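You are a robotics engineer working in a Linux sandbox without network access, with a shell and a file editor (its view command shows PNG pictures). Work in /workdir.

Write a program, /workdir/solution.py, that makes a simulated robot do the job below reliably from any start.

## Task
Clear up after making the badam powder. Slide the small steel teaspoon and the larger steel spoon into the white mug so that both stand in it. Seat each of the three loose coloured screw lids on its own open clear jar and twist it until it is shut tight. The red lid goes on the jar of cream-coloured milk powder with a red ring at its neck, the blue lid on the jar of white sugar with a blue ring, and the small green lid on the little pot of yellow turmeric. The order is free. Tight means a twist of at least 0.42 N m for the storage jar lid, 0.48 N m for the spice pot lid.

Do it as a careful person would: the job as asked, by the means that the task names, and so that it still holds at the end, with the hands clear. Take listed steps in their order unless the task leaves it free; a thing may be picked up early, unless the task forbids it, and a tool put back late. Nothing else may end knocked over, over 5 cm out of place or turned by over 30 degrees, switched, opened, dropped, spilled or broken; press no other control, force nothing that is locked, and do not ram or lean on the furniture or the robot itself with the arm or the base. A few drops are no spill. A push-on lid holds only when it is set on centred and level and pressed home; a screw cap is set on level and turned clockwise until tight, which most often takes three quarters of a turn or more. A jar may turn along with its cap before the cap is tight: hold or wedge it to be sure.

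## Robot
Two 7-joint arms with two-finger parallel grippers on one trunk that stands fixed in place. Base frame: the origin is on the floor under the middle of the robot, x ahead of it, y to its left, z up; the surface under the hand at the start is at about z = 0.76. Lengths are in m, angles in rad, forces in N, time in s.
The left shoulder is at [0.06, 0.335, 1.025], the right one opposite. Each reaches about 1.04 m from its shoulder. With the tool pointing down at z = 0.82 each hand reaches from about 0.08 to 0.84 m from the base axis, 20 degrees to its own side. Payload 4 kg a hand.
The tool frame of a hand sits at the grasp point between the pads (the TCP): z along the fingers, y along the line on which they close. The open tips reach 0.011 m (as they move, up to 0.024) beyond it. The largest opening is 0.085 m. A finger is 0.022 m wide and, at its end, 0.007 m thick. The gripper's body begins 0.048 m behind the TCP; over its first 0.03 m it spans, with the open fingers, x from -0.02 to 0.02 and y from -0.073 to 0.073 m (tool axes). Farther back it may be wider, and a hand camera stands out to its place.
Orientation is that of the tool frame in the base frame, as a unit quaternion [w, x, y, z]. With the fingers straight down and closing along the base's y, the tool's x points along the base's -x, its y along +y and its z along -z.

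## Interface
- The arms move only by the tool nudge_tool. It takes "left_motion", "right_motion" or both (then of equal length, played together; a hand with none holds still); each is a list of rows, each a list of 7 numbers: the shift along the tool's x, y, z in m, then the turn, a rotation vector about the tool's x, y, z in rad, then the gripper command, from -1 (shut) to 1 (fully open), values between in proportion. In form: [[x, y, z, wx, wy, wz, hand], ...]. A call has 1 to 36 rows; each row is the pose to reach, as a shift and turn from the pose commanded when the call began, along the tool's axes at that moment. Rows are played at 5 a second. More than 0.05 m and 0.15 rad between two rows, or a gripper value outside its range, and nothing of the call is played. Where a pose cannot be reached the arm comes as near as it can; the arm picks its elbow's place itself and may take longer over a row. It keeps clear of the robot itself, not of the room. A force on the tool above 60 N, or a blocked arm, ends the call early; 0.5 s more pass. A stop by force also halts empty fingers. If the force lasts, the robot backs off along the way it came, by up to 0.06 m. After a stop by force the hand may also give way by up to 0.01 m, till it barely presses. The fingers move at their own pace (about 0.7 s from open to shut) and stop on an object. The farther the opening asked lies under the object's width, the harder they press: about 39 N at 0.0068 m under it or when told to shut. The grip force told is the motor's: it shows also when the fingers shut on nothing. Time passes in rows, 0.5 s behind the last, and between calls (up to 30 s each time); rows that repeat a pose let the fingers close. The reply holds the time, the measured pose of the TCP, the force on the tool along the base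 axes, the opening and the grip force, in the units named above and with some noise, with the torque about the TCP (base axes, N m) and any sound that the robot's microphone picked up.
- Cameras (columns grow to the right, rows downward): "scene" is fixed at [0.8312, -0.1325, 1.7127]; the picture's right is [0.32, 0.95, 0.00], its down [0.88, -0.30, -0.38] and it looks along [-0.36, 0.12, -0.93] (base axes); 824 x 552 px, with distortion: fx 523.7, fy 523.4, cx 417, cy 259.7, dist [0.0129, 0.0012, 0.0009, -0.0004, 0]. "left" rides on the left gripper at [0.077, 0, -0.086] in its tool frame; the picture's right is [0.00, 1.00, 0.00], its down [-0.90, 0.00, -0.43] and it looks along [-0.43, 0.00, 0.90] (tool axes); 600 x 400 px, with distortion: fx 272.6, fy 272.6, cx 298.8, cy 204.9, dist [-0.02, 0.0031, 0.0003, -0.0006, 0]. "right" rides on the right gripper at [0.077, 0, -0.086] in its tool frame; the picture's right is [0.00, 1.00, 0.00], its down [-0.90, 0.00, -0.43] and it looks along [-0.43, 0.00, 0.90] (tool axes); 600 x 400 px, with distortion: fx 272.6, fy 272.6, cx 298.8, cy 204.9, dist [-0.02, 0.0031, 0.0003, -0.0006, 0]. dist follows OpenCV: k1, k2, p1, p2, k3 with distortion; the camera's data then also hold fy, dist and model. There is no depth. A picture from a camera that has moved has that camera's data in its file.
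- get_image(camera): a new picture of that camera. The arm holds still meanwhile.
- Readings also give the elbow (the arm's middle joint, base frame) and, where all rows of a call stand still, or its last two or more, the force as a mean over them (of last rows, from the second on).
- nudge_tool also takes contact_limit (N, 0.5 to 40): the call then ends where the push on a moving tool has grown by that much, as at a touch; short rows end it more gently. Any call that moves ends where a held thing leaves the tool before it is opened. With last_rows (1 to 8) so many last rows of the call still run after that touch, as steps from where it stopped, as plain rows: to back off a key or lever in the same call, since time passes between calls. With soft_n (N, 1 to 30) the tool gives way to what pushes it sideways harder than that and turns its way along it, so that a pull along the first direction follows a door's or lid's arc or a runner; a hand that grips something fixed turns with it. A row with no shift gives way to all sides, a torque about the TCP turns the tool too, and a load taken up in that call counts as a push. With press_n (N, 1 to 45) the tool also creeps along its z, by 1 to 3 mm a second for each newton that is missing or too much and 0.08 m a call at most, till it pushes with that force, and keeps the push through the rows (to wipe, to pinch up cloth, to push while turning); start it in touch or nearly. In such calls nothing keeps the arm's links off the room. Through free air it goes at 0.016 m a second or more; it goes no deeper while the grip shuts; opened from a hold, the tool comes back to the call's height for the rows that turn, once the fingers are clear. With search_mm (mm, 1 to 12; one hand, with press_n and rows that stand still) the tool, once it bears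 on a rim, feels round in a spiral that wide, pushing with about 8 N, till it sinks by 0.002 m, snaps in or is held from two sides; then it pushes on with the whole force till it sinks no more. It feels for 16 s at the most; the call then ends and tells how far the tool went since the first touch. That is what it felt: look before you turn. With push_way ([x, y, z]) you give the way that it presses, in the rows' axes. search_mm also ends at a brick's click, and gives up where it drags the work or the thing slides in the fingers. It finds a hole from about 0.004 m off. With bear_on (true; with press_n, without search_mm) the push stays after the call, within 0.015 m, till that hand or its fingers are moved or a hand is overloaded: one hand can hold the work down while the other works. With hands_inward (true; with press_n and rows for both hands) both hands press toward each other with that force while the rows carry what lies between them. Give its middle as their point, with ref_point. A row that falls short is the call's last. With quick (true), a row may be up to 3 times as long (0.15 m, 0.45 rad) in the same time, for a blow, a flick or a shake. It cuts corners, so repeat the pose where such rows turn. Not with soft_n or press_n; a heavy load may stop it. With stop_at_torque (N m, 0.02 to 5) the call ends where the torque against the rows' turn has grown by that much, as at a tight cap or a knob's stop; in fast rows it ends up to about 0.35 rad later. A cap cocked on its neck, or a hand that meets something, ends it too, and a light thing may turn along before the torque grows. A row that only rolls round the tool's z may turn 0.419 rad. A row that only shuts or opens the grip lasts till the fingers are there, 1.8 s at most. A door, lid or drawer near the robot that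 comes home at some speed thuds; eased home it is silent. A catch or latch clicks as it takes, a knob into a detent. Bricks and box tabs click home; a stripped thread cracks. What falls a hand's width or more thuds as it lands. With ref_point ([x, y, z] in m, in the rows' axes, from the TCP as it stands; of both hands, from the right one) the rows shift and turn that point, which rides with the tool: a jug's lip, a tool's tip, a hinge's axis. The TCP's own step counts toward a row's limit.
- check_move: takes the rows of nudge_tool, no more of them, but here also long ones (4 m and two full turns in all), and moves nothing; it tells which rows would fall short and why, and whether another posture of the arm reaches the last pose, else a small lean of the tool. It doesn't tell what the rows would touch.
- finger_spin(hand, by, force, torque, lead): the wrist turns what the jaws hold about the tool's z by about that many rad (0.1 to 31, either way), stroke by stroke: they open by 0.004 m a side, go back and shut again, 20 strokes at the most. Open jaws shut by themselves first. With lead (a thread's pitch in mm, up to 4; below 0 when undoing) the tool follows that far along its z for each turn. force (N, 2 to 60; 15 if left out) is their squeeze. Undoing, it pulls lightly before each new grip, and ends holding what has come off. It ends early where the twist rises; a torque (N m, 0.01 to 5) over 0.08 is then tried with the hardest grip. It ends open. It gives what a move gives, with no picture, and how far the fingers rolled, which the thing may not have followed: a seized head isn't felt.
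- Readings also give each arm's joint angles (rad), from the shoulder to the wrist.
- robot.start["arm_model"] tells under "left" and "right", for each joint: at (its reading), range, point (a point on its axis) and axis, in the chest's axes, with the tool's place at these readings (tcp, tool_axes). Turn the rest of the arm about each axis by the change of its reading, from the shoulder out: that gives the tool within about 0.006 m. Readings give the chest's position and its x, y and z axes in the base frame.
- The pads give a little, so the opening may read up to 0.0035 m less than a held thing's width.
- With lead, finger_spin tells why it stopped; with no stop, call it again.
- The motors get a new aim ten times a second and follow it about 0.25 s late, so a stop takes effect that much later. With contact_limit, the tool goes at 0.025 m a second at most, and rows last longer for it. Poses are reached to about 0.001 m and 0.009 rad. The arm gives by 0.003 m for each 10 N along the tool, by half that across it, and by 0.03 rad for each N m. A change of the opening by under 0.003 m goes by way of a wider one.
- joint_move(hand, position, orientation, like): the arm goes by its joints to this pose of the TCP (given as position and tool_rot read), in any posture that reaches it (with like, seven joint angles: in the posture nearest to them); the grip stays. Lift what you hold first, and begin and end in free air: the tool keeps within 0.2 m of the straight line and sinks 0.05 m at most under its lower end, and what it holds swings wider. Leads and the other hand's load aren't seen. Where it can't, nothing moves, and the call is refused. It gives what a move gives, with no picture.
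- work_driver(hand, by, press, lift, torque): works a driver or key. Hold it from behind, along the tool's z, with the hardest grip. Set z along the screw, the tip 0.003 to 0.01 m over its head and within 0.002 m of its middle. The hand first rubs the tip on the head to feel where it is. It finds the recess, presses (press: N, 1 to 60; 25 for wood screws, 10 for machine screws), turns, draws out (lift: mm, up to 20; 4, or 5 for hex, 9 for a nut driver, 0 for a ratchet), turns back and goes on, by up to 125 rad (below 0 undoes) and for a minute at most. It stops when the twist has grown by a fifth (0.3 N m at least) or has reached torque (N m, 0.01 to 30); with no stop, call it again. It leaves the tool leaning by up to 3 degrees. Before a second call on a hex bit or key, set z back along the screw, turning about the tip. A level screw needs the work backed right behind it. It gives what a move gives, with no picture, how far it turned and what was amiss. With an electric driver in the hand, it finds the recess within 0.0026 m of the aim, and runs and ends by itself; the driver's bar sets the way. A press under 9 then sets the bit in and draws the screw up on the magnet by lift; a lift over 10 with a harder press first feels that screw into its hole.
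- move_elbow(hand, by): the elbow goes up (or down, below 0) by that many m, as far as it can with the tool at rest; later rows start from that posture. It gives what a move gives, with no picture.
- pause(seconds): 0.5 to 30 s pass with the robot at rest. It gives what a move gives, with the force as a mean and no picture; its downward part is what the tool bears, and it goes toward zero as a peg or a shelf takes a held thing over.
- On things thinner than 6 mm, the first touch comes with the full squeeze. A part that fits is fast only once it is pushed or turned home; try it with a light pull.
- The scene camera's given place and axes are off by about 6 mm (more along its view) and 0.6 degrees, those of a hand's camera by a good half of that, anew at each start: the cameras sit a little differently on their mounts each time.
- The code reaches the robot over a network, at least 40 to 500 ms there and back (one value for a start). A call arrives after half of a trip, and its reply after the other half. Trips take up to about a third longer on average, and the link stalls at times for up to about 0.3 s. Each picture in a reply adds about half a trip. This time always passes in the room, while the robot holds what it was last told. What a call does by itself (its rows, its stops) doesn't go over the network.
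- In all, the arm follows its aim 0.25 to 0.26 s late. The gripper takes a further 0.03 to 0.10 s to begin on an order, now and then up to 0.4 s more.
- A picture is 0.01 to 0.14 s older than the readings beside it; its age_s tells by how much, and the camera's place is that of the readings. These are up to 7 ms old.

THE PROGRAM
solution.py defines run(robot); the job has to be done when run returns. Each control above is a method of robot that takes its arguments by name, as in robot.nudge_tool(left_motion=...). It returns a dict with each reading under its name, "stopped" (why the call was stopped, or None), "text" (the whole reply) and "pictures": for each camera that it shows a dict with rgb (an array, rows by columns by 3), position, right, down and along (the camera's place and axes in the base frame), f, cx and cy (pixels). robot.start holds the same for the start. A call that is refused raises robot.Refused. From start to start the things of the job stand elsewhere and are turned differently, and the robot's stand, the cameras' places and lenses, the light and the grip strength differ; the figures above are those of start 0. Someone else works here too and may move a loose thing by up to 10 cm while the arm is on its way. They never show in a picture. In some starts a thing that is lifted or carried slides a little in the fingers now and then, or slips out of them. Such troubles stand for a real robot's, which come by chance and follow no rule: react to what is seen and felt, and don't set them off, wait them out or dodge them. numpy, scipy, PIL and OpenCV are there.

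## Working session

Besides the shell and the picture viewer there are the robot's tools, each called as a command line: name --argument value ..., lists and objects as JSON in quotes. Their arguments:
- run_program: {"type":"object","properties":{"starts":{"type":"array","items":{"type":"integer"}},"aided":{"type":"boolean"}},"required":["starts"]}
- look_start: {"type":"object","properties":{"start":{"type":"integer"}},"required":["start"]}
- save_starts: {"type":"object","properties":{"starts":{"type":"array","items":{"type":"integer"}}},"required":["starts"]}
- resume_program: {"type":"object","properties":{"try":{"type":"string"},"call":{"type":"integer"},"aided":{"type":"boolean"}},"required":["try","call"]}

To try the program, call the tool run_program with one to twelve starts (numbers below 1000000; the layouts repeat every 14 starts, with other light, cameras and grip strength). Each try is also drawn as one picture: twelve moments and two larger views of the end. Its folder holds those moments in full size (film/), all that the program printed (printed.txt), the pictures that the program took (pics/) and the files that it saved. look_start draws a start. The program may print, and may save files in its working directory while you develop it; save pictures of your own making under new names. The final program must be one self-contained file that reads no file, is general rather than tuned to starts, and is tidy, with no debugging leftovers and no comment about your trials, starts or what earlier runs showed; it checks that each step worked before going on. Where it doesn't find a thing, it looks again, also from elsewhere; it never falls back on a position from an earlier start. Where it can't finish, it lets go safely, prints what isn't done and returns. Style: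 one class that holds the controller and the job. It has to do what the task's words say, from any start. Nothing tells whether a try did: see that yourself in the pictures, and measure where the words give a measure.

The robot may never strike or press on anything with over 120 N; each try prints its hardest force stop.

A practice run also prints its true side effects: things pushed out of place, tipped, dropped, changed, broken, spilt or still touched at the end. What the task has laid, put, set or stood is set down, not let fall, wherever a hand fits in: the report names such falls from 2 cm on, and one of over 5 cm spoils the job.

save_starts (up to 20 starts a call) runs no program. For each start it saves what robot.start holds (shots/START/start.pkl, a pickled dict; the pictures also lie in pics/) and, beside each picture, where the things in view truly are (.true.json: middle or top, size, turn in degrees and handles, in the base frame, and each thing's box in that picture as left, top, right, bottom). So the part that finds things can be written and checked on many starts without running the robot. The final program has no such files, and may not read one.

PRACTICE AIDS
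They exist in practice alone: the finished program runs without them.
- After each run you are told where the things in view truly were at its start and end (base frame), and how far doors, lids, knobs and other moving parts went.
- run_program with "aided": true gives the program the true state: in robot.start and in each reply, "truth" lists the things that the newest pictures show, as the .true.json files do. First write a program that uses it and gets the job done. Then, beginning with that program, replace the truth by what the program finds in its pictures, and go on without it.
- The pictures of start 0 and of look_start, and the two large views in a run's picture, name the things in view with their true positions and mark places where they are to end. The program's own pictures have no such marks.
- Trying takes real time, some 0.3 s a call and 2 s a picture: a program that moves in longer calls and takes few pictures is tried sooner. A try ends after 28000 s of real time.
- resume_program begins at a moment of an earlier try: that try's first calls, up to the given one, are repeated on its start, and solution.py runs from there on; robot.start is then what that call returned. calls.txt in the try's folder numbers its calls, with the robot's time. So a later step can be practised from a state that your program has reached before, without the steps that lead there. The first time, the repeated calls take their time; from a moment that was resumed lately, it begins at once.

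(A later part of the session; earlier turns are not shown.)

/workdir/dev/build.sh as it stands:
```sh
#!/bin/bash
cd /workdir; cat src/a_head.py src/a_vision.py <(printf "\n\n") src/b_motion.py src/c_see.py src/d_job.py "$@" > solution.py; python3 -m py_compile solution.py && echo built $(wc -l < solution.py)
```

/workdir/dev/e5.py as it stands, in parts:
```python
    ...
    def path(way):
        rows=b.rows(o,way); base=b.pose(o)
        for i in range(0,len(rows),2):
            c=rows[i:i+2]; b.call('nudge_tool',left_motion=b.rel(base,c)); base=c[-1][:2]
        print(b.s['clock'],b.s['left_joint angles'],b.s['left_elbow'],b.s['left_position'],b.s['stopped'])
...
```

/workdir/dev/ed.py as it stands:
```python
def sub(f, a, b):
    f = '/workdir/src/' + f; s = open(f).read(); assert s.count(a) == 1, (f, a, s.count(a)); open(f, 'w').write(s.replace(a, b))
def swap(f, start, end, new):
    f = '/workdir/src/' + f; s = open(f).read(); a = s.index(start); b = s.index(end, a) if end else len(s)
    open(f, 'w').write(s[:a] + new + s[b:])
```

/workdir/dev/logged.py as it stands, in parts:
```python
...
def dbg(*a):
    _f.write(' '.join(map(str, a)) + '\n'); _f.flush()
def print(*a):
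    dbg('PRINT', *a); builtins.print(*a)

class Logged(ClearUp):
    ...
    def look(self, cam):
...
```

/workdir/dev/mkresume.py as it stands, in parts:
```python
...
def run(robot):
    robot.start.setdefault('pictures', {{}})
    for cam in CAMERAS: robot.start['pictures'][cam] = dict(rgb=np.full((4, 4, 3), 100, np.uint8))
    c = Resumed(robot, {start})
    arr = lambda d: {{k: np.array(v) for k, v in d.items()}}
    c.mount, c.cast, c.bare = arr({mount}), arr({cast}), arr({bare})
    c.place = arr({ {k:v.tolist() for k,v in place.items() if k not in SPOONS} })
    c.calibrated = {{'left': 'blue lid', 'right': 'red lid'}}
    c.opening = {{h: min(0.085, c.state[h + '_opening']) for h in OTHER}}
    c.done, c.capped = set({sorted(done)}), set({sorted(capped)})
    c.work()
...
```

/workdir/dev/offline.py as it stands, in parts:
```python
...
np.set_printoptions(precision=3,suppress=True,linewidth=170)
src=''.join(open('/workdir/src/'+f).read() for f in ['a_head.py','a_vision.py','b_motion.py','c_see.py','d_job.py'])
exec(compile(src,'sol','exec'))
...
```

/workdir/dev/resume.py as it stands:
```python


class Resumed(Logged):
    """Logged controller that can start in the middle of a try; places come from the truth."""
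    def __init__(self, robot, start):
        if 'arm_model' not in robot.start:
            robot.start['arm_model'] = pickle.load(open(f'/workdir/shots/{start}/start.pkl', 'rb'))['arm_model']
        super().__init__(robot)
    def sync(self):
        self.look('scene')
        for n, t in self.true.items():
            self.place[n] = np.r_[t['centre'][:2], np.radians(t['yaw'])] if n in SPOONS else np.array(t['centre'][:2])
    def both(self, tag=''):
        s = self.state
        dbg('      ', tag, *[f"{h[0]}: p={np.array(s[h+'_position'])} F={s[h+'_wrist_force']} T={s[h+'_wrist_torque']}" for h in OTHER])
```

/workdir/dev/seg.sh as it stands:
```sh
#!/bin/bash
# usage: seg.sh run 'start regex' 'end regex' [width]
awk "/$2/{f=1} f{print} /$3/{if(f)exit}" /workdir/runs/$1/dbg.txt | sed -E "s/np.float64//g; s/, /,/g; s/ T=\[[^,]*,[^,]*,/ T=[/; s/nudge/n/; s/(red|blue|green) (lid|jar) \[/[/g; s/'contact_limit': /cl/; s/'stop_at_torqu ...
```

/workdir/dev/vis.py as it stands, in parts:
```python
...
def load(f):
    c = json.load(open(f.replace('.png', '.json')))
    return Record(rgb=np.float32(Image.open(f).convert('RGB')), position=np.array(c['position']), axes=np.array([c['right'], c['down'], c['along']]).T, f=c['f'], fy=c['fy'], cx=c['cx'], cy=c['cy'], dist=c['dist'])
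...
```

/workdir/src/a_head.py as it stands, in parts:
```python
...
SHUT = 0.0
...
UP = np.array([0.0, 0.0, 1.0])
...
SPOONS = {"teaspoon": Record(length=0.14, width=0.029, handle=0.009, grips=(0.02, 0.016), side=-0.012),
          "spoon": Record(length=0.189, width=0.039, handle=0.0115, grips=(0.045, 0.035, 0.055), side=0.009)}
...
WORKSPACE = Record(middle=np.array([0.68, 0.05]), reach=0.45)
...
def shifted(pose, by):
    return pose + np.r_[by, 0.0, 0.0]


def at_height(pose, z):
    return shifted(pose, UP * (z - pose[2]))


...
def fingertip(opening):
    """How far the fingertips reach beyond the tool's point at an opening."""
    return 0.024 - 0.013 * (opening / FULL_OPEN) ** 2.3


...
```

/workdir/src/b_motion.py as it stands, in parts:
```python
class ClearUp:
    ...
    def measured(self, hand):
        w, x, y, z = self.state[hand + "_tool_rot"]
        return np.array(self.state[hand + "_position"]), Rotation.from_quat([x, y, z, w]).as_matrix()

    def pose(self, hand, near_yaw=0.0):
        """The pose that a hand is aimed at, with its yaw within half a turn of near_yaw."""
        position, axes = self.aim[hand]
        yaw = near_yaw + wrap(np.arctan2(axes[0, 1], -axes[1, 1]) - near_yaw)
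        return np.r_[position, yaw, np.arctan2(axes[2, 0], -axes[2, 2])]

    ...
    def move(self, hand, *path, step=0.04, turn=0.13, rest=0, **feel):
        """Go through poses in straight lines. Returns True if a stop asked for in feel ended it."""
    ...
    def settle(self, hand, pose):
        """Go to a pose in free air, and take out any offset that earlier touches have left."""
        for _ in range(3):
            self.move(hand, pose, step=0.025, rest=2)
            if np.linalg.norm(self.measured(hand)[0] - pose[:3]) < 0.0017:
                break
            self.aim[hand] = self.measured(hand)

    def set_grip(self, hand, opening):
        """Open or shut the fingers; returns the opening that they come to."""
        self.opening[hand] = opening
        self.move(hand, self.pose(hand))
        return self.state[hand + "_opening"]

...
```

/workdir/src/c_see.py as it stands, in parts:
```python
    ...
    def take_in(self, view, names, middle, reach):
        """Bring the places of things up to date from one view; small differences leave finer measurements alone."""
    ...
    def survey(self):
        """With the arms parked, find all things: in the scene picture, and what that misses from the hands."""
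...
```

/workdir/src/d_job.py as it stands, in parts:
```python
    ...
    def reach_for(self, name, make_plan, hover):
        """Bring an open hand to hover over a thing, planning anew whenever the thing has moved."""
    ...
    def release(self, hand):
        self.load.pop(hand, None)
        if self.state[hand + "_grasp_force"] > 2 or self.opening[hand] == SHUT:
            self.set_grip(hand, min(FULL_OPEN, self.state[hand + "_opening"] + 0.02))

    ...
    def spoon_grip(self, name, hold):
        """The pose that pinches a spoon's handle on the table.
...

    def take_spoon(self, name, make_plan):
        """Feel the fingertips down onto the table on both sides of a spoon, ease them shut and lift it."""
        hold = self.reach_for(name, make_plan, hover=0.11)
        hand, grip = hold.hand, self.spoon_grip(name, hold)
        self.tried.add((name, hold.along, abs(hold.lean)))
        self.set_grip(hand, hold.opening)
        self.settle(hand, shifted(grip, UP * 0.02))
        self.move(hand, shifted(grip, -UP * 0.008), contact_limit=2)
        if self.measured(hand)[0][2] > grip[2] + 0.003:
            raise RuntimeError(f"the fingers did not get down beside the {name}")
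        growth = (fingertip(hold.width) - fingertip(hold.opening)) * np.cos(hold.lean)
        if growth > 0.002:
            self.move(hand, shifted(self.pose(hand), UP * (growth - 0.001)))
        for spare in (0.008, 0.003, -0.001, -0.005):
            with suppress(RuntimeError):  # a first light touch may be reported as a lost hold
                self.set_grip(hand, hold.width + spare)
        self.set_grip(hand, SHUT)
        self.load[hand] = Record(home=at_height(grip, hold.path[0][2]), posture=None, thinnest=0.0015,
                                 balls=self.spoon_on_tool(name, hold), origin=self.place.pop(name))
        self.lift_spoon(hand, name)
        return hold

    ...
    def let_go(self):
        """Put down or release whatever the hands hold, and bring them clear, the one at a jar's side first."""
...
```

```bash
cd /workdir/dev; python3 - <<'EOF'
from ed import *
sub('d_job.py','''        self.tried.add((name, hold.along, abs(hold.lean)))
''','''        self.tried.add((name, hold.along, abs(hold.lean)))
        if not hold.lean and hold.width == SPOONS[name].handle:
            self.flatten_spoon(hand, grip)
''')
sub('d_job.py','''    def take_spoon(self, name, make_plan):''','''    def flatten_spoon(self, hand, grip):
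        """Press a spoon's handle flat with the shut fingertips: pinched aslant, it would twist out of them."""
        self.set_grip(hand, 0.002)
        self.settle(hand, shifted(grip, UP * 0.02))
        self.move(hand, shifted(grip, -UP * 0.004), contact_limit=3)
        self.move(hand, self.pose(hand), shifted(self.pose(hand), UP * 0.004), shifted(grip, UP * 0.02), step=0.002)

    def take_spoon(self, name, make_plan):''')
EOF
for s in 135 136 137 141; do n=$(grep -n "fingers missed" ../runs/036_start$s/dbg.txt | head -1 | cut -d: -f1); sed -n "$((n-3)),$((n+1))p" ../runs/036_start$s/dbg.txt | cut -c1-60; done
cat > tflat.py <<'EOF'

class Flat(Resumed):
    def work(self):
        self.let_go(); self.survey(); name = 'teaspoon'; self.focus = [name]
        for i in range(6):
            dbg('=== ROUND', i)
            try:
                t0 = self.true[name]['tilt']
                hold = self.take_spoon(name, self.plan_spoon); hand = hold.hand; t1 = self.true[name]['tilt']
                self.move(hand, shifted(self.pose(hand), -UP * 0.1), self.pose(hand), rest=10); t2 = self.true[name]['tilt']
                print('ROUND', i, t0, t1, t2, self.state[hand + '_opening'])
                self.move(hand, at_height(self.pose(hand), 0.80 + 0.004 * i)); self.release(hand)
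            except RuntimeError as e: print('ROUND', i, e)
            self.let_go(); self.survey()
EOF
```

```text
[170] 327.9 nudge l p=[0.5218 0.0378 0.7842] y=1.84 pi=0.00 
[171] 328.9 nudge l p=[0.5218 0.0379 0.7839] y=1.84 pi=0.00 
[172] 330.1 nudge l p=[0.5209 0.0382 0.798 ] y=1.84 pi=0.00 
PRINT Setback: the fingers missed the teaspoon.
[173] 331.2 nudge l p=[0.521  0.0382 0.7979] y=1.84 pi=0.00 
[162] 323.9 nudge l p=[0.4671 0.055  0.7842] y=2.90 pi=0.00 
[163] 325.0 nudge l p=[0.4664 0.0542 0.784 ] y=2.90 pi=0.00 
[164] 326.2 nudge l p=[0.4668 0.0538 0.7989] y=2.90 pi=-0.00
PRINT Setback: the fingers missed the teaspoon.
[165] 327.2 nudge l p=[0.4668 0.0537 0.7989] y=2.90 pi=-0.00
[170] 375.1 nudge r p=[ 0.3704 -0.0107  0.7842] y=-2.74 pi=0
[171] 376.7 nudge r p=[ 0.3704 -0.0106  0.7841] y=-2.74 pi=0
[172] 378.1 nudge r p=[ 0.3709 -0.0106  0.7997] y=-2.74 pi=-
PRINT Setback: the fingers missed the teaspoon.
[173] 379.5 nudge r p=[ 0.3711 -0.0107  0.7993] y=-2.74 pi=-
[180] 420.4 nudge l p=[ 0.4724 -0.1018  0.7842] y=-1.62 pi=-
[181] 422.0 nudge l p=[ 0.4731 -0.1021  0.784 ] y=-1.62 pi=-
[182] 423.5 nudge l p=[ 0.4728 -0.1021  0.798 ] y=-1.62 pi=-
PRINT Setback: the fingers missed the teaspoon.
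[183] 424.9 nudge l p=[ 0.4729 -0.1022  0.7977] y=-1.62 pi=-
```

```bash
cd /workdir/dev; python3 mkresume.py 036_start135 173 red,blue; sed -i 's/c = Resumed(/c = Flat(/' /tmp/rs.py; ./build.sh dev/logged.py dev/resume.py dev/tflat.py /tmp/rs.py
```

```text
built 1686
```

resume_program --try "036_start135" --call 173 --aided true

```text
start 135: the program ran to its end; ended at 688 s after 159 calls; force stops 0; side effects: none; picture: runs/038_start135/film.png
truly, at the start (base frame, m): teaspoon middle [0.534, -0.008, 0.767], turned -75.0 degrees; mug top [0.809, 0.028, 0.767], turned -121.0 degrees; spoon middle [0.524, 0.139, 0.769], turned -21.0 degrees; storage jar middle [0.67, -0.05, 0.821], turned -90.0 degrees; storage jar middle [0.68, 0.15, 0.821], turned -90.0 degrees; spice pot middle [0.725, -0.226, 0.804], turned -126.0 degrees; storage jar lid middle [0.5, -0.17, 0.767], turned -90.0 degrees; spice pot lid middle [0.55, -0.32, 0.767], turned -90.0 degrees; storage jar lid middle [0.53, 0.25, 0.767], turned -90.0 degrees
truly, at the end (base frame, m): teaspoon middle [0.519, 0.019, 0.767], turned -66.0 degrees; mug top [0.809, 0.028, 0.767], turned -121.0 degrees; spoon middle [0.524, 0.139, 0.769], turned -21.0 degrees; storage jar middle [0.669, -0.047, 0.821], turned -92.0 degrees; storage jar middle [0.678, 0.152, 0.821], turned -92.0 degrees; spice pot middle [0.725, -0.226, 0.804], turned -126.0 degrees; spice pot lid middle [0.55, -0.32, 0.767], turned -90.0 degrees
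truly, parts that move: kitchen scale tare button slides from 0 (shut) to 2 (open) mm: -0 at the start, -0 to -0 on the way, -0 at the end; dial turns from 0 (shut) to 355 (open) degrees: 0 at the start, 0 to 0 on the way, 0 at the end; mixer speed dial turns from 0 (shut) to 120 (open) degrees: 0 at the start, 0 to 0 on the way, 0 at the end
ROUND 0 the left hand stopped short: stopped in row 7 (left hand): the held thing left the tool; the commanded pose is now the measured one
ROUND 1 the left hand stopped short: stopped in row 8 (left hand): the held thing left the tool; the commanded pose is now the measured one
ROUND 2 18 1 2 0.0094
ROUND 3 13 1 2 0.0093
ROUND 4 5 7 7 0.0087
ROUND 5 18 2 6 0.0086
```

```bash
cd /workdir; dev/seg.sh 038_start135 '=== ROUND 0' '=== ROUND 4' 230 | grep -v "spot\|picture\|joint" | sed -E 's/ T=[^ ]*//; s/ y=[^ ]* pi=[^ ]*//; s/teaspoon//' | cut -c1-150 | head -90
```

```text
=== ROUND 0
[6] 362.3 n l p=[ .5237 -.0103 .9487] F=[-.1,-.2,-.2] o=.0854 g=.0 |  [.532,-.059,.767] y-77 t18
[8] 364.5 n l p=[ .5235 -.0099 .8913] F=[.3,.4,.4] o=.0854 g=.0 |  [.532,-.059,.767] y-77 t18
 plan {'cost': (.0),'along': (.02),'lean': (.0),'askew': (.0),'gap': (.038)} left
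[10] 366.8 n l p=[ .5236 -.0099 .8915] F=[.1,.4,.0] o=.001 g=.1 |  [.532,-.059,.767] y-77 t18
[11] 368.5 n l p=[ .5207 -.0118 .8028] F=[-.5,-.3,.8] o=.001 g=.0 |  [.532,-.059,.767] y-77 t18
[12] 370.0 n l p=[ .5199 -.011 .7886] F=[-.5,-.1,1.0] o=.001 g=.1 {cl3} |  [.534,-.059,.767] y-77 t0 stop
[13] 372.6 n l p=[ .5214 -.0129 .802 ] F=[.4,-.3,.0] o=.001 g=.0 |  [.535,-.059,.767] y-77 t0
[14] 373.6 n l p=[ .5218 -.0124 .8021] F=[.2,.0,-.3] o=.0324 g=.0 |  [.535,-.059,.767] y-77 t0
[15] 374.8 n l p=[ .5217 -.0125 .8021] F=[.4,-.7,.3] o=.0324 g=.0 |  [.535,-.059,.767] y-77 t0
[16] 376.5 n l p=[ .5214 -.0133 .7835] F=[-1.7,-.5,-.1] o=.0324 g=.0 {cl2} |  [.535,-.059,.767] y-77 t0 stop
[17] 377.8 n l p=[ .5214 -.0133 .7842] F=[-.2,.2,2.2] o=.0172 g=.0 |  [.535,-.059,.767] y-77 t0
[18] 378.8 n l p=[ .5203 -.014 .7842] F=[-2.6,.2,3.1] o=.0118 g=1.5 |  [.531,-.06,.767] y-76 t18
[19] 380.1 n l p=[ .5209 -.0139 .7841] F=[-1.4,.0,2.0] o=.0093 g=4.4 |  [.531,-.06,.767] y-77 t18
[20] 381.0 n l p=[ .5212 -.0136 .7841] F=[-1.5,-1.0,2.7] o=.0093 g=26.1 |  [.531,-.06,.767] y-77 t18
[21] 381.8 n l p=[ .5213 -.0135 .7841] F=[-.8,-.7,3.1] o=.0093 g=25.9 |  [.531,-.06,.767] y-77 t18
[22] 383.0 n l p=[ .5226 -.0128 .7978] F=[-.1,-.5,-.4] o=.0023 g=11.5 |  [.533,-.059,.777] y-71 t86 in[-47. 1. 21.]
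[23] 384.9 n l p=[ .5227 -.0157 .9499] F=[-.4,.0,3.3] o=.0001 g=32.0 |  [.562,-.048,.767] y-57 t13 in[-38. 30. 184.] STOP stopped in row 7 (left hand)
PRINT ROUND 0 the left hand stopped short: stopped in row 7 (left hand): the held thing left the tool; the commanded pose is now the measured one
[24] 386.2 n l p=[ .5232 -.0142 .946 ] F=[-1.1,-.4,.2] o=.02 g=.1 |  [.562,-.048,.767] y-57 t13
[25] 387.4 n l p=[ .5221 -.0147 .9852] F=[-.2,.5,.4] o=.02 g=.1 |  [.562,-.048,.767] y-57 t13
[26] 388.4 n l p=[ .5223 -.0147 .9868] F=[.1,.3,.1] o=.02 g=.0 |  [.562,-.048,.767] y-57 t13
=== ROUND 1
[30] 414.4 n l p=[ .5299 -.0046 .9507] F=[.2,-.3,-.1] o=.0851 g=.1 |  [.562,-.048,.767] y-57 t13
[32] 416.5 n l p=[ .5307 -.0058 .8928] F=[-.4,.5,.1] o=.0851 g=.0 |  [.562,-.048,.767] y-57 t13
 plan {'cost': (.156),'along': (.02),'lean': (.0),'askew': (.0),'gap': (.041)} left
[34] 418.9 n l p=[ .5308 -.0059 .8928] F=[-.3,.4,.5] o=.001 g=.1 |  [.562,-.048,.767] y-57 t13
[35] 420.6 n l p=[ .5348 -.0088 .8035] F=[-.3,-.1,-.3] o=.001 g=.0 |  [.562,-.048,.767] y-57 t13
[36] 422.1 n l p=[ .5351 -.0092 .7889] F=[.3,.4,.3] o=.001 g=.0 {cl3} |  [.56,-.05,.767] y-57 t5 stop
[37] 424.7 n l p=[ .5346 -.0094 .8016] F=[-.3,-.5,-.2] o=.001 g=.0 |  [.56,-.05,.767] y-57 t5
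[38] 425.9 n l p=[ .5347 -.0095 .8017] F=[-.1,.2,-.1] o=.032 g=.0 |  [.56,-.05,.767] y-57 t5
[39] 427.0 n l p=[ .5347 -.0095 .8017] F=[.2,-.1,.6] o=.032 g=.0 |  [.56,-.05,.767] y-57 t5
[40] 428.7 n l p=[ .5342 -.0092 .7834] F=[-.1,1.2,1.1] o=.032 g=.1 {cl2} |  [.56,-.05,.767] y-57 t5 stop
[41] 430.0 n l p=[ .5344 -.0095 .7842] F=[-.7,-2.2,2.7] o=.0175 g=.0 |  [.56,-.05,.767] y-57 t5
[42] 431.0 n l p=[ .5349 -.0093 .7843] F=[.1,-.1,3.8] o=.0113 g=.1 |  [.56,-.05,.767] y-57 t5
[43] 431.9 n l p=[ .5349 -.0093 .7842] F=[-.5,-.8,2.8] o=.0094 g=9.6 |  [.562,-.049,.767] y-56 t6
[44] 432.9 n l p=[ .5352 -.0089 .7843] F=[-.4,-.4,3.0] o=.0094 g=26.6 |  [.562,-.049,.767] y-56 t2
[45] 433.7 n l p=[ .5352 -.0089 .7843] F=[.5,.2,2.5] o=.0094 g=27.3 |  [.562,-.049,.767] y-56 t2
[46] 434.9 n l p=[ .5344 -.0076 .7978] F=[-.6,.4,-1.5] o=.0094 g=26.7 |  [.561,-.047,.781] y-56 t2 in[-48. -. 17.]
[47] 437.3 n l p=[ .5353 -.0086 .9989] F=[-.5,.0,1.2] o=.0001 g=30.5 |  [.529,.004,.767] y-59 t18 in[ 14. 2. 232.] STOP stopped in row 8 (left hand): 
PRINT ROUND 1 the left hand stopped short: stopped in row 8 (left hand): the held thing left the tool; the commanded pose is now the measured one
[48] 438.2 n l p=[ .5355 -.0087 .9975] F=[.0,.8,-.3] o=.0201 g=.1 |  [.529,.004,.767] y-59 t18
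=== ROUND 2
[52] 465.2 n l p=[.5047 .0454 .9507] F=[-.2,.5,-.7] o=.0852 g=.1 |  [.529,.004,.767] y-59 t18
[54] 467.3 n l p=[.5049 .0458 .8923] F=[.4,1.3,-.8] o=.0852 g=.1 |  [.529,.004,.767] y-59 t18
 plan {'cost': (.0),'along': (.02),'lean': (.0),'askew': (.0),'gap': (.041)} left
[56] 469.3 n l p=[.5049 .0458 .8925] F=[.1,-.8,.5] o=.0022 g=.2 |  [.529,.004,.767] y-59 t18
[57] 471.1 n l p=[.5041 .0453 .8021] F=[-.8,-.8,-.1] o=.0022 g=.0 |  [.529,.004,.767] y-59 t18
[58] 472.6 n l p=[.5044 .0456 .7888] F=[.4,.6,.6] o=.0022 g=.1 {cl3} |  [.531,.005,.767] y-59 t0 stop
[59] 475.0 n l p=[.5026 .0443 .8038] F=[-.4,.4,-1.0] o=.0022 g=.0 |  [.531,.005,.767] y-59 t0
[60] 476.1 n l p=[.5028 .0442 .8039] F=[-.1,.2,-.2] o=.0323 g=.0 |  [.531,.005,.767] y-59 t0
[61] 477.3 n l p=[.5028 .0443 .8038] F=[-.3,-.4,-.4] o=.0323 g=.0 |  [.531,.005,.767] y-59 t0
[62] 478.5 n l p=[.5038 .0451 .8028] F=[-.6,-.4,.3] o=.0323 g=.1 |  [.531,.005,.767] y-59 t0
[63] 480.2 n l p=[.5048 .0456 .7835] F=[-.6,.6,1.9] o=.0323 g=.5 {cl2} |  [.531,.005,.767] y-59 t0 stop
[64] 481.2 n l p=[.5044 .0458 .7843] F=[1.2,-.5,1.7] o=.0177 g=.1 |  [.531,.005,.767] y-59 t0
[65] 482.2 n l p=[.5044 .046 .7843] F=[.1,-.2,3.1] o=.0116 g=.2 |  [.531,.005,.767] y-59 t0
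[66] 483.2 n l p=[.5043 .046 .7843] F=[-.2,.2,2.6] o=.0094 g=6.5 |  [.529,.004,.767] y-60 t0
[67] 484.2 n l p=[.5043 .046 .7843] F=[.8,.2,2.5] o=.0094 g=26.0 |  [.529,.004,.767] y-60 t0
[68] 484.9 n l p=[.5043 .046 .7843] F=[-.5,-.2,3.4] o=.0094 g=26.6 |  [.529,.004,.767] y-60 t0
[69] 486.1 n l p=[.5035 .046 .798 ] F=[.5,-.1,-.9] o=.0094 g=26.1 |  [.528,.004,.781] y-60 t0 in[-49. -. 17.]
[70] 488.5 n l p=[.5025 .0435 1.0104] F=[-.8,.2,-.4] o=.0094 g=26.3 |  [.527,.002,.993] y-61 t1 in[-48. 1. 17.]
[71] 492.2 n l p=[.503 .0452 1.0086] F=[.3,-.1,-.4] o=.0094 g=26.1 |  [.527,.003,.991] y-61 t2 in[-49. . 17.]
PRINT ROUND 2 18 1 2 .0094
[72] 494.0 n l p=[.5041 .045 .8081] F=[.4,.5,-.7] o=.0094 g=25.9 |  [.528,.003,.79] y-61 t2 in[-48. . 18.]
[73] 495.0 n l p=[.5038 .0452 .8078] F=[.3,-.7,-.1] o=.0299 g=.0 |  [.527,.008,.767] y-59 t13
[74] 496.2 n l p=[.5027 .0448 .8475] F=[.0,-.3,.1] o=.0299 g=.0 |  [.527,.008,.767] y-59 t13
[75] 497.6 n l p=[.5021 .0441 .9907] F=[.2,-.4,-.2] o=.0299 g=.1 |  [.527,.008,.767] y-59 t13
=== ROUND 3
[79] 524.4 n l p=[.4994 .051 .9508] F=[-.2,-1.0,.3] o=.0853 g=.1 |  [.527,.008,.767] y-59 t13
[81] 526.7 n l p=[.5007 .051 .8921] F=[.9,.5,-.5] o=.0853 g=.1 |  [.527,.008,.767] y-59 t13
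 plan {'cost': (.0),'along': (.02),'lean': (.0),'askew': (.0),'gap': (.041)} left
[83] 529.0 n l p=[.5008 .051 .8924] F=[-.1,.6,-.6] o=.002 g=.1 |  [.527,.008,.767] y-59 t13
[84] 530.8 n l p=[.5028 .0494 .8031] F=[.5,-.2,.5] o=.002 g=.2 |  [.527,.008,.767] y-59 t13
[85] 532.0 n l p=[.5006 .0466 .8023] F=[.1,-.6,.8] o=.002 g=.1 |  [.527,.008,.767] y-59 t13
[86] 533.1 n l p=[.4999 .0494 .8025] F=[.6,.6,.9] o=.002 g=.0 |  [.527,.008,.767] y-59 t13
[87] 534.6 n l p=[.4988 .0489 .7885] F=[.4,.5,.3] o=.002 g=.1 {cl3} |  [.527,.007,.767] y-59 t0 stop
[88] 537.2 n l p=[.5004 .0478 .8022] F=[.2,.0,.2] o=.002 g=.0 |  [.527,.007,.767] y-59 t0
[89] 538.2 n l p=[.4999 .0482 .8018] F=[.5,.3,-.1] o=.032 g=.0 |  [.527,.007,.767] y-59 t0
[90] 539.4 n l p=[.4999 .0482 .8017] F=[-.4,-.3,-.2] o=.032 g=.1 |  [.527,.007,.767] y-59 t0
[91] 541.1 n l p=[.5004 .0491 .7836] F=[-.3,1.0,1.1] o=.032 g=.0 {cl2} |  [.527,.007,.767] y-59 t0 stop
[92] 542.4 n l p=[.5005 .0487 .7841] F=[.5,.5,2.2] o=.0173 g=.5 |  [.527,.007,.767] y-59 t0
[93] 543.4 n l p=[.5013 .0494 .7844] F=[.9,.4,3.1] o=.0122 g=.2 |  [.527,.007,.767] y-59 t0
[94] 544.4 n l p=[.5005 .0486 .7842] F=[.5,.7,2.0] o=.0093 g=25.8 |  [.526,.006,.767] y-59 t1
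[95] 545.1 n l p=[.5005 .0486 .7841] F=[1.1,.3,2.6] o=.0093 g=24.7 |  [.526,.006,.767] y-59 t1
[96] 545.9 n l p=[.5005 .0486 .7841] F=[-.2,.3,2.6] o=.0093 g=24.4 |  [.526,.006,.767] y-59 t1
[97] 547.1 n l p=[.5006 .0482 .7986] F=[-.3,.5,-.2] o=.0093 g=24.4 |  [.526,.006,.781] y-59 t1 in[-49. -1. 18.]
[98] 549.3 n l p=[.501 .048 1.01 ] F=[.5,.2,-.5] o=.0093 g=24.3 |  [.527,.006,.993] y-59 t1 in[-49. -. 17.]
[99] 553.1 n l p=[.5021 .0503 1.0081] F=[-.3,-.4,-.3] o=.0093 g=24.8 |  [.529,.008,.991] y-59 t2 in[-50. . 17.]
PRINT ROUND 3 13 1 2 .0093
[100] 554.7 n l p=[.4999 .0496 .8122] F=[.8,-.5,-.5] o=.0093 g=23.3 |  [.526,.008,.795] y-59 t2 in[-49. -. 17.]
```

```bash
cd /workdir/dev; python3 - <<'EOF'
from ed import *
swap('d_job.py','    def flatten_spoon(self','        self.load[hand] = Record(home=at_height(grip, hold.path[0][2])','''    def straddle(self, name, hold, grip):
        """Feel the fingertips down onto the table on both sides of a spoon, and ease them shut till they touch it."""
        hand = hold.hand
        self.set_grip(hand, hold.opening)
        self.settle(hand, shifted(grip, UP * 0.02))
        self.move(hand, shifted(grip, -UP * 0.008), contact_limit=2)
        if self.measured(hand)[0][2] > grip[2] + 0.003:
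            raise RuntimeError(f"the fingers did not get down beside the {name}")
        growth = (fingertip(hold.width) - fingertip(hold.opening)) * np.cos(hold.lean)
        if growth > 0.002:
            self.move(hand, shifted(self.pose(hand), UP * (growth - 0.001)))
        for spare in (0.008, 0.003, -0.001):
            with suppress(RuntimeError):  # a first light touch may be reported as a lost hold
                self.set_grip(hand, hold.width + spare)

    def flatten(self, hold, grip):
        """Press a straddled handle flat with the shut fingertips; pinched aslant, it would twist out of them."""
        hand, above = hold.hand, shifted(grip, UP * 0.02)
        self.set_grip(hand, hold.opening)
        self.move(hand, above, step=0.01)
        self.set_grip(hand, 0.002)
        self.move(hand, shifted(grip, -UP * 0.004), contact_limit=3)
        self.move(hand, shifted(self.pose(hand), UP * 0.004), step=0.002)
        self.move(hand, above, step=0.01)

    def take_spoon(self, name, make_plan):
        """Pinch a spoon where it lies and lift it. Returns the hold."""
        hold = self.reach_for(name, make_plan, hover=0.11)
        hand, grip = hold.hand, self.spoon_grip(name, hold)
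        self.tried.add((name, hold.along, abs(hold.lean)))
        self.straddle(name, hold, grip)
        if not hold.lean and hold.width == SPOONS[name].handle:
            grip[:2] = self.measured(hand)[0][:2]
            self.flatten(hold, grip)
            self.straddle(name, hold, grip)
        for opening in (hold.width - 0.005, SHUT):
            with suppress(RuntimeError):
                self.set_grip(hand, opening)
''')
EOF
cat > tflat.py <<'EOF'

class Flat(Resumed):
    def work(self):
        self.let_go(); self.survey()
        for i in range(12):
            name = 'teaspoon' if i < 8 else 'spoon'; self.focus = [name]
            dbg('=== ROUND', i)
            try:
                t0 = self.true[name]['tilt']
                hold = self.take_spoon(name, self.plan_spoon); hand = hold.hand; t1 = self.true[name]['tilt']
                self.move(hand, shifted(self.pose(hand), -UP * 0.1), self.pose(hand), rest=10); t2 = self.true[name]['tilt']
                print('ROUND', i, name, t0, t1, t2, self.state[hand + '_opening'])
                self.move(hand, at_height(self.pose(hand), 0.805 + 0.004 * (i % 4))); self.release(hand)
            except RuntimeError as e: print('ROUND', i, name, e)
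            self.let_go(); self.take_in(self.look('scene'), list(SPOONS), WORKSPACE.middle, WORKSPACE.reach)
            if name not in self.place: self.place[name] = np.r_[self.true[name]['centre'][:2], np.radians(self.true[name]['yaw'])]
EOF
python3 mkresume.py 036_start136 165 red,blue; sed -i 's/c = Resumed(/c = Flat(/' /tmp/rs.py; ./build.sh dev/logged.py dev/resume.py dev/tflat.py /tmp/rs.py
```

```text
built 1700
```

resume_program --try "036_start136" --call 165 --aided true

```text
start 136: the program ran to its end; ended at 485 s after 76 calls; force stops 0; side effects: none; picture: runs/039_start136/film.png
truly, at the start (base frame, m): teaspoon middle [0.516, 0.042, 0.767], turned -16.0 degrees; mug top [0.914, 0.176, 0.767], turned 131.0 degrees; spoon middle [0.461, 0.149, 0.769], turned 6.0 degrees; storage jar middle [0.67, 0.05, 0.821], turned -90.0 degrees; storage jar middle [0.68, 0.25, 0.821], turned -90.0 degrees; spice pot middle [0.723, -0.146, 0.804], turned 101.0 degrees; spice pot lid middle [0.55, -0.22, 0.767], turned -90.0 degrees; storage jar lid middle [0.53, 0.35, 0.767], turned -90.0 degrees; storage jar lid middle [0.5, -0.07, 0.767], turned -90.0 degrees; big grinder jar lid middle [0.721, -0.296, 0.78], turned -70.0 degrees; dial middle [0.72, -0.475, 0.808], turned to 0.0 degrees (shut 0.0, open 355.0); kitchen timer middle [0.72, -0.475, 0.777], turned -100.0 degrees
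truly, at the end (base frame, m): teaspoon middle [0.432, 0.111, 0.769], turned -48.0 degrees; mug top [0.914, 0.176, 0.767], turned 131.0 degrees; spoon middle [0.461, 0.149, 0.769], turned 6.0 degrees; storage jar middle [0.67, 0.054, 0.821], turned -91.0 degrees; storage jar middle [0.677, 0.254, 0.821], turned -83.0 degrees; spice pot middle [0.723, -0.146, 0.804], turned 101.0 degrees; spice pot lid middle [0.55, -0.22, 0.767], turned -90.0 degrees
truly, parts that move: dial turns from 0 (shut) to 355 (open) degrees: 0 at the start, 0 to 0 on the way, 0 at the end; kitchen scale tare button slides from 0 (shut) to 2 (open) mm: -0 at the start, -0 to -0 on the way, -0 at the end
ROUND 0 teaspoon 13 8 114 0.0016
ROUND 0 teaspoon the left hand stopped short: stopped in row 1 (left hand): the held thing left the tool; the commanded pose is now the measured one
ROUND 1 teaspoon the left hand stopped short: stopped in row 8 (left hand): the held thing left the tool; the commanded pose is now the measured one
ROUND 2 teaspoon no way was found to handle the teaspoon
ROUND 3 teaspoon no way was found to handle the teaspoon
ROUND 4 teaspoon no way was found to handle the teaspoon
ROUND 5 teaspoon no way was found to handle the teaspoon
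ROUND 6 teaspoon no way was found to handle the teaspoon
ROUND 7 teaspoon no way was found to handle the teaspoon
ROUND 8 spoon no way was found to handle the spoon
ROUND 9 spoon no way was found to handle the spoon
ROUND 10 spoon no way was found to handle the spoon
ROUND 11 spoon no way was found to handle the spoon
```

```bash
cd /workdir; ls; ls dev src; wc -l src/*.py; ls tries 2>/dev/null | tail -5
```

```text
__pycache__
dev
pics
runs
shots
show_truth.py
solution.py
src
src_bak1
src_bak2
src_bak3
src_bak4
src_bak5
src_v1
start0
dev:
aided.py
base.py
build.sh
cam.py
carries.py
cast.py
displace.py
dropped.py
dropped2.py
dropped3.py
e1.py
e2.py
e3.py
e4.py
e5.py
e6.py
e7.py
e8.py
ed.py
edge.py
edge2.py
flipplan.py
jarturn.py
kin.py
lidslides.py
logged.py
mkresume.py
mont.py
moves.py
mugcrop.py
mugfeat.py
mugfeat2.py
mugtest.py
offline.py
ortho.py
peaks2.py
picof.py
replay.py
resume.py
ringdata.py
ringeval.py
seg.sh
show.sh
slides.py
slidestat.py
spoonreg.py
summ.py
t154.py
tflat.py
updown.py
vis.py
visreg.py
visrep.py
w1.py
w2.py
why.py
x1.py
x2.py
x3.py
y1.py
y2.py
y3.py
z1.py

src:
a_head.py
a_vision.py
b_motion.py
c_see.py
d_job.py
  111 src/a_head.py
  242 src/a_vision.py
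  303 src/b_motion.py
  212 src/c_see.py
  683 src/d_job.py
 1551 total
```

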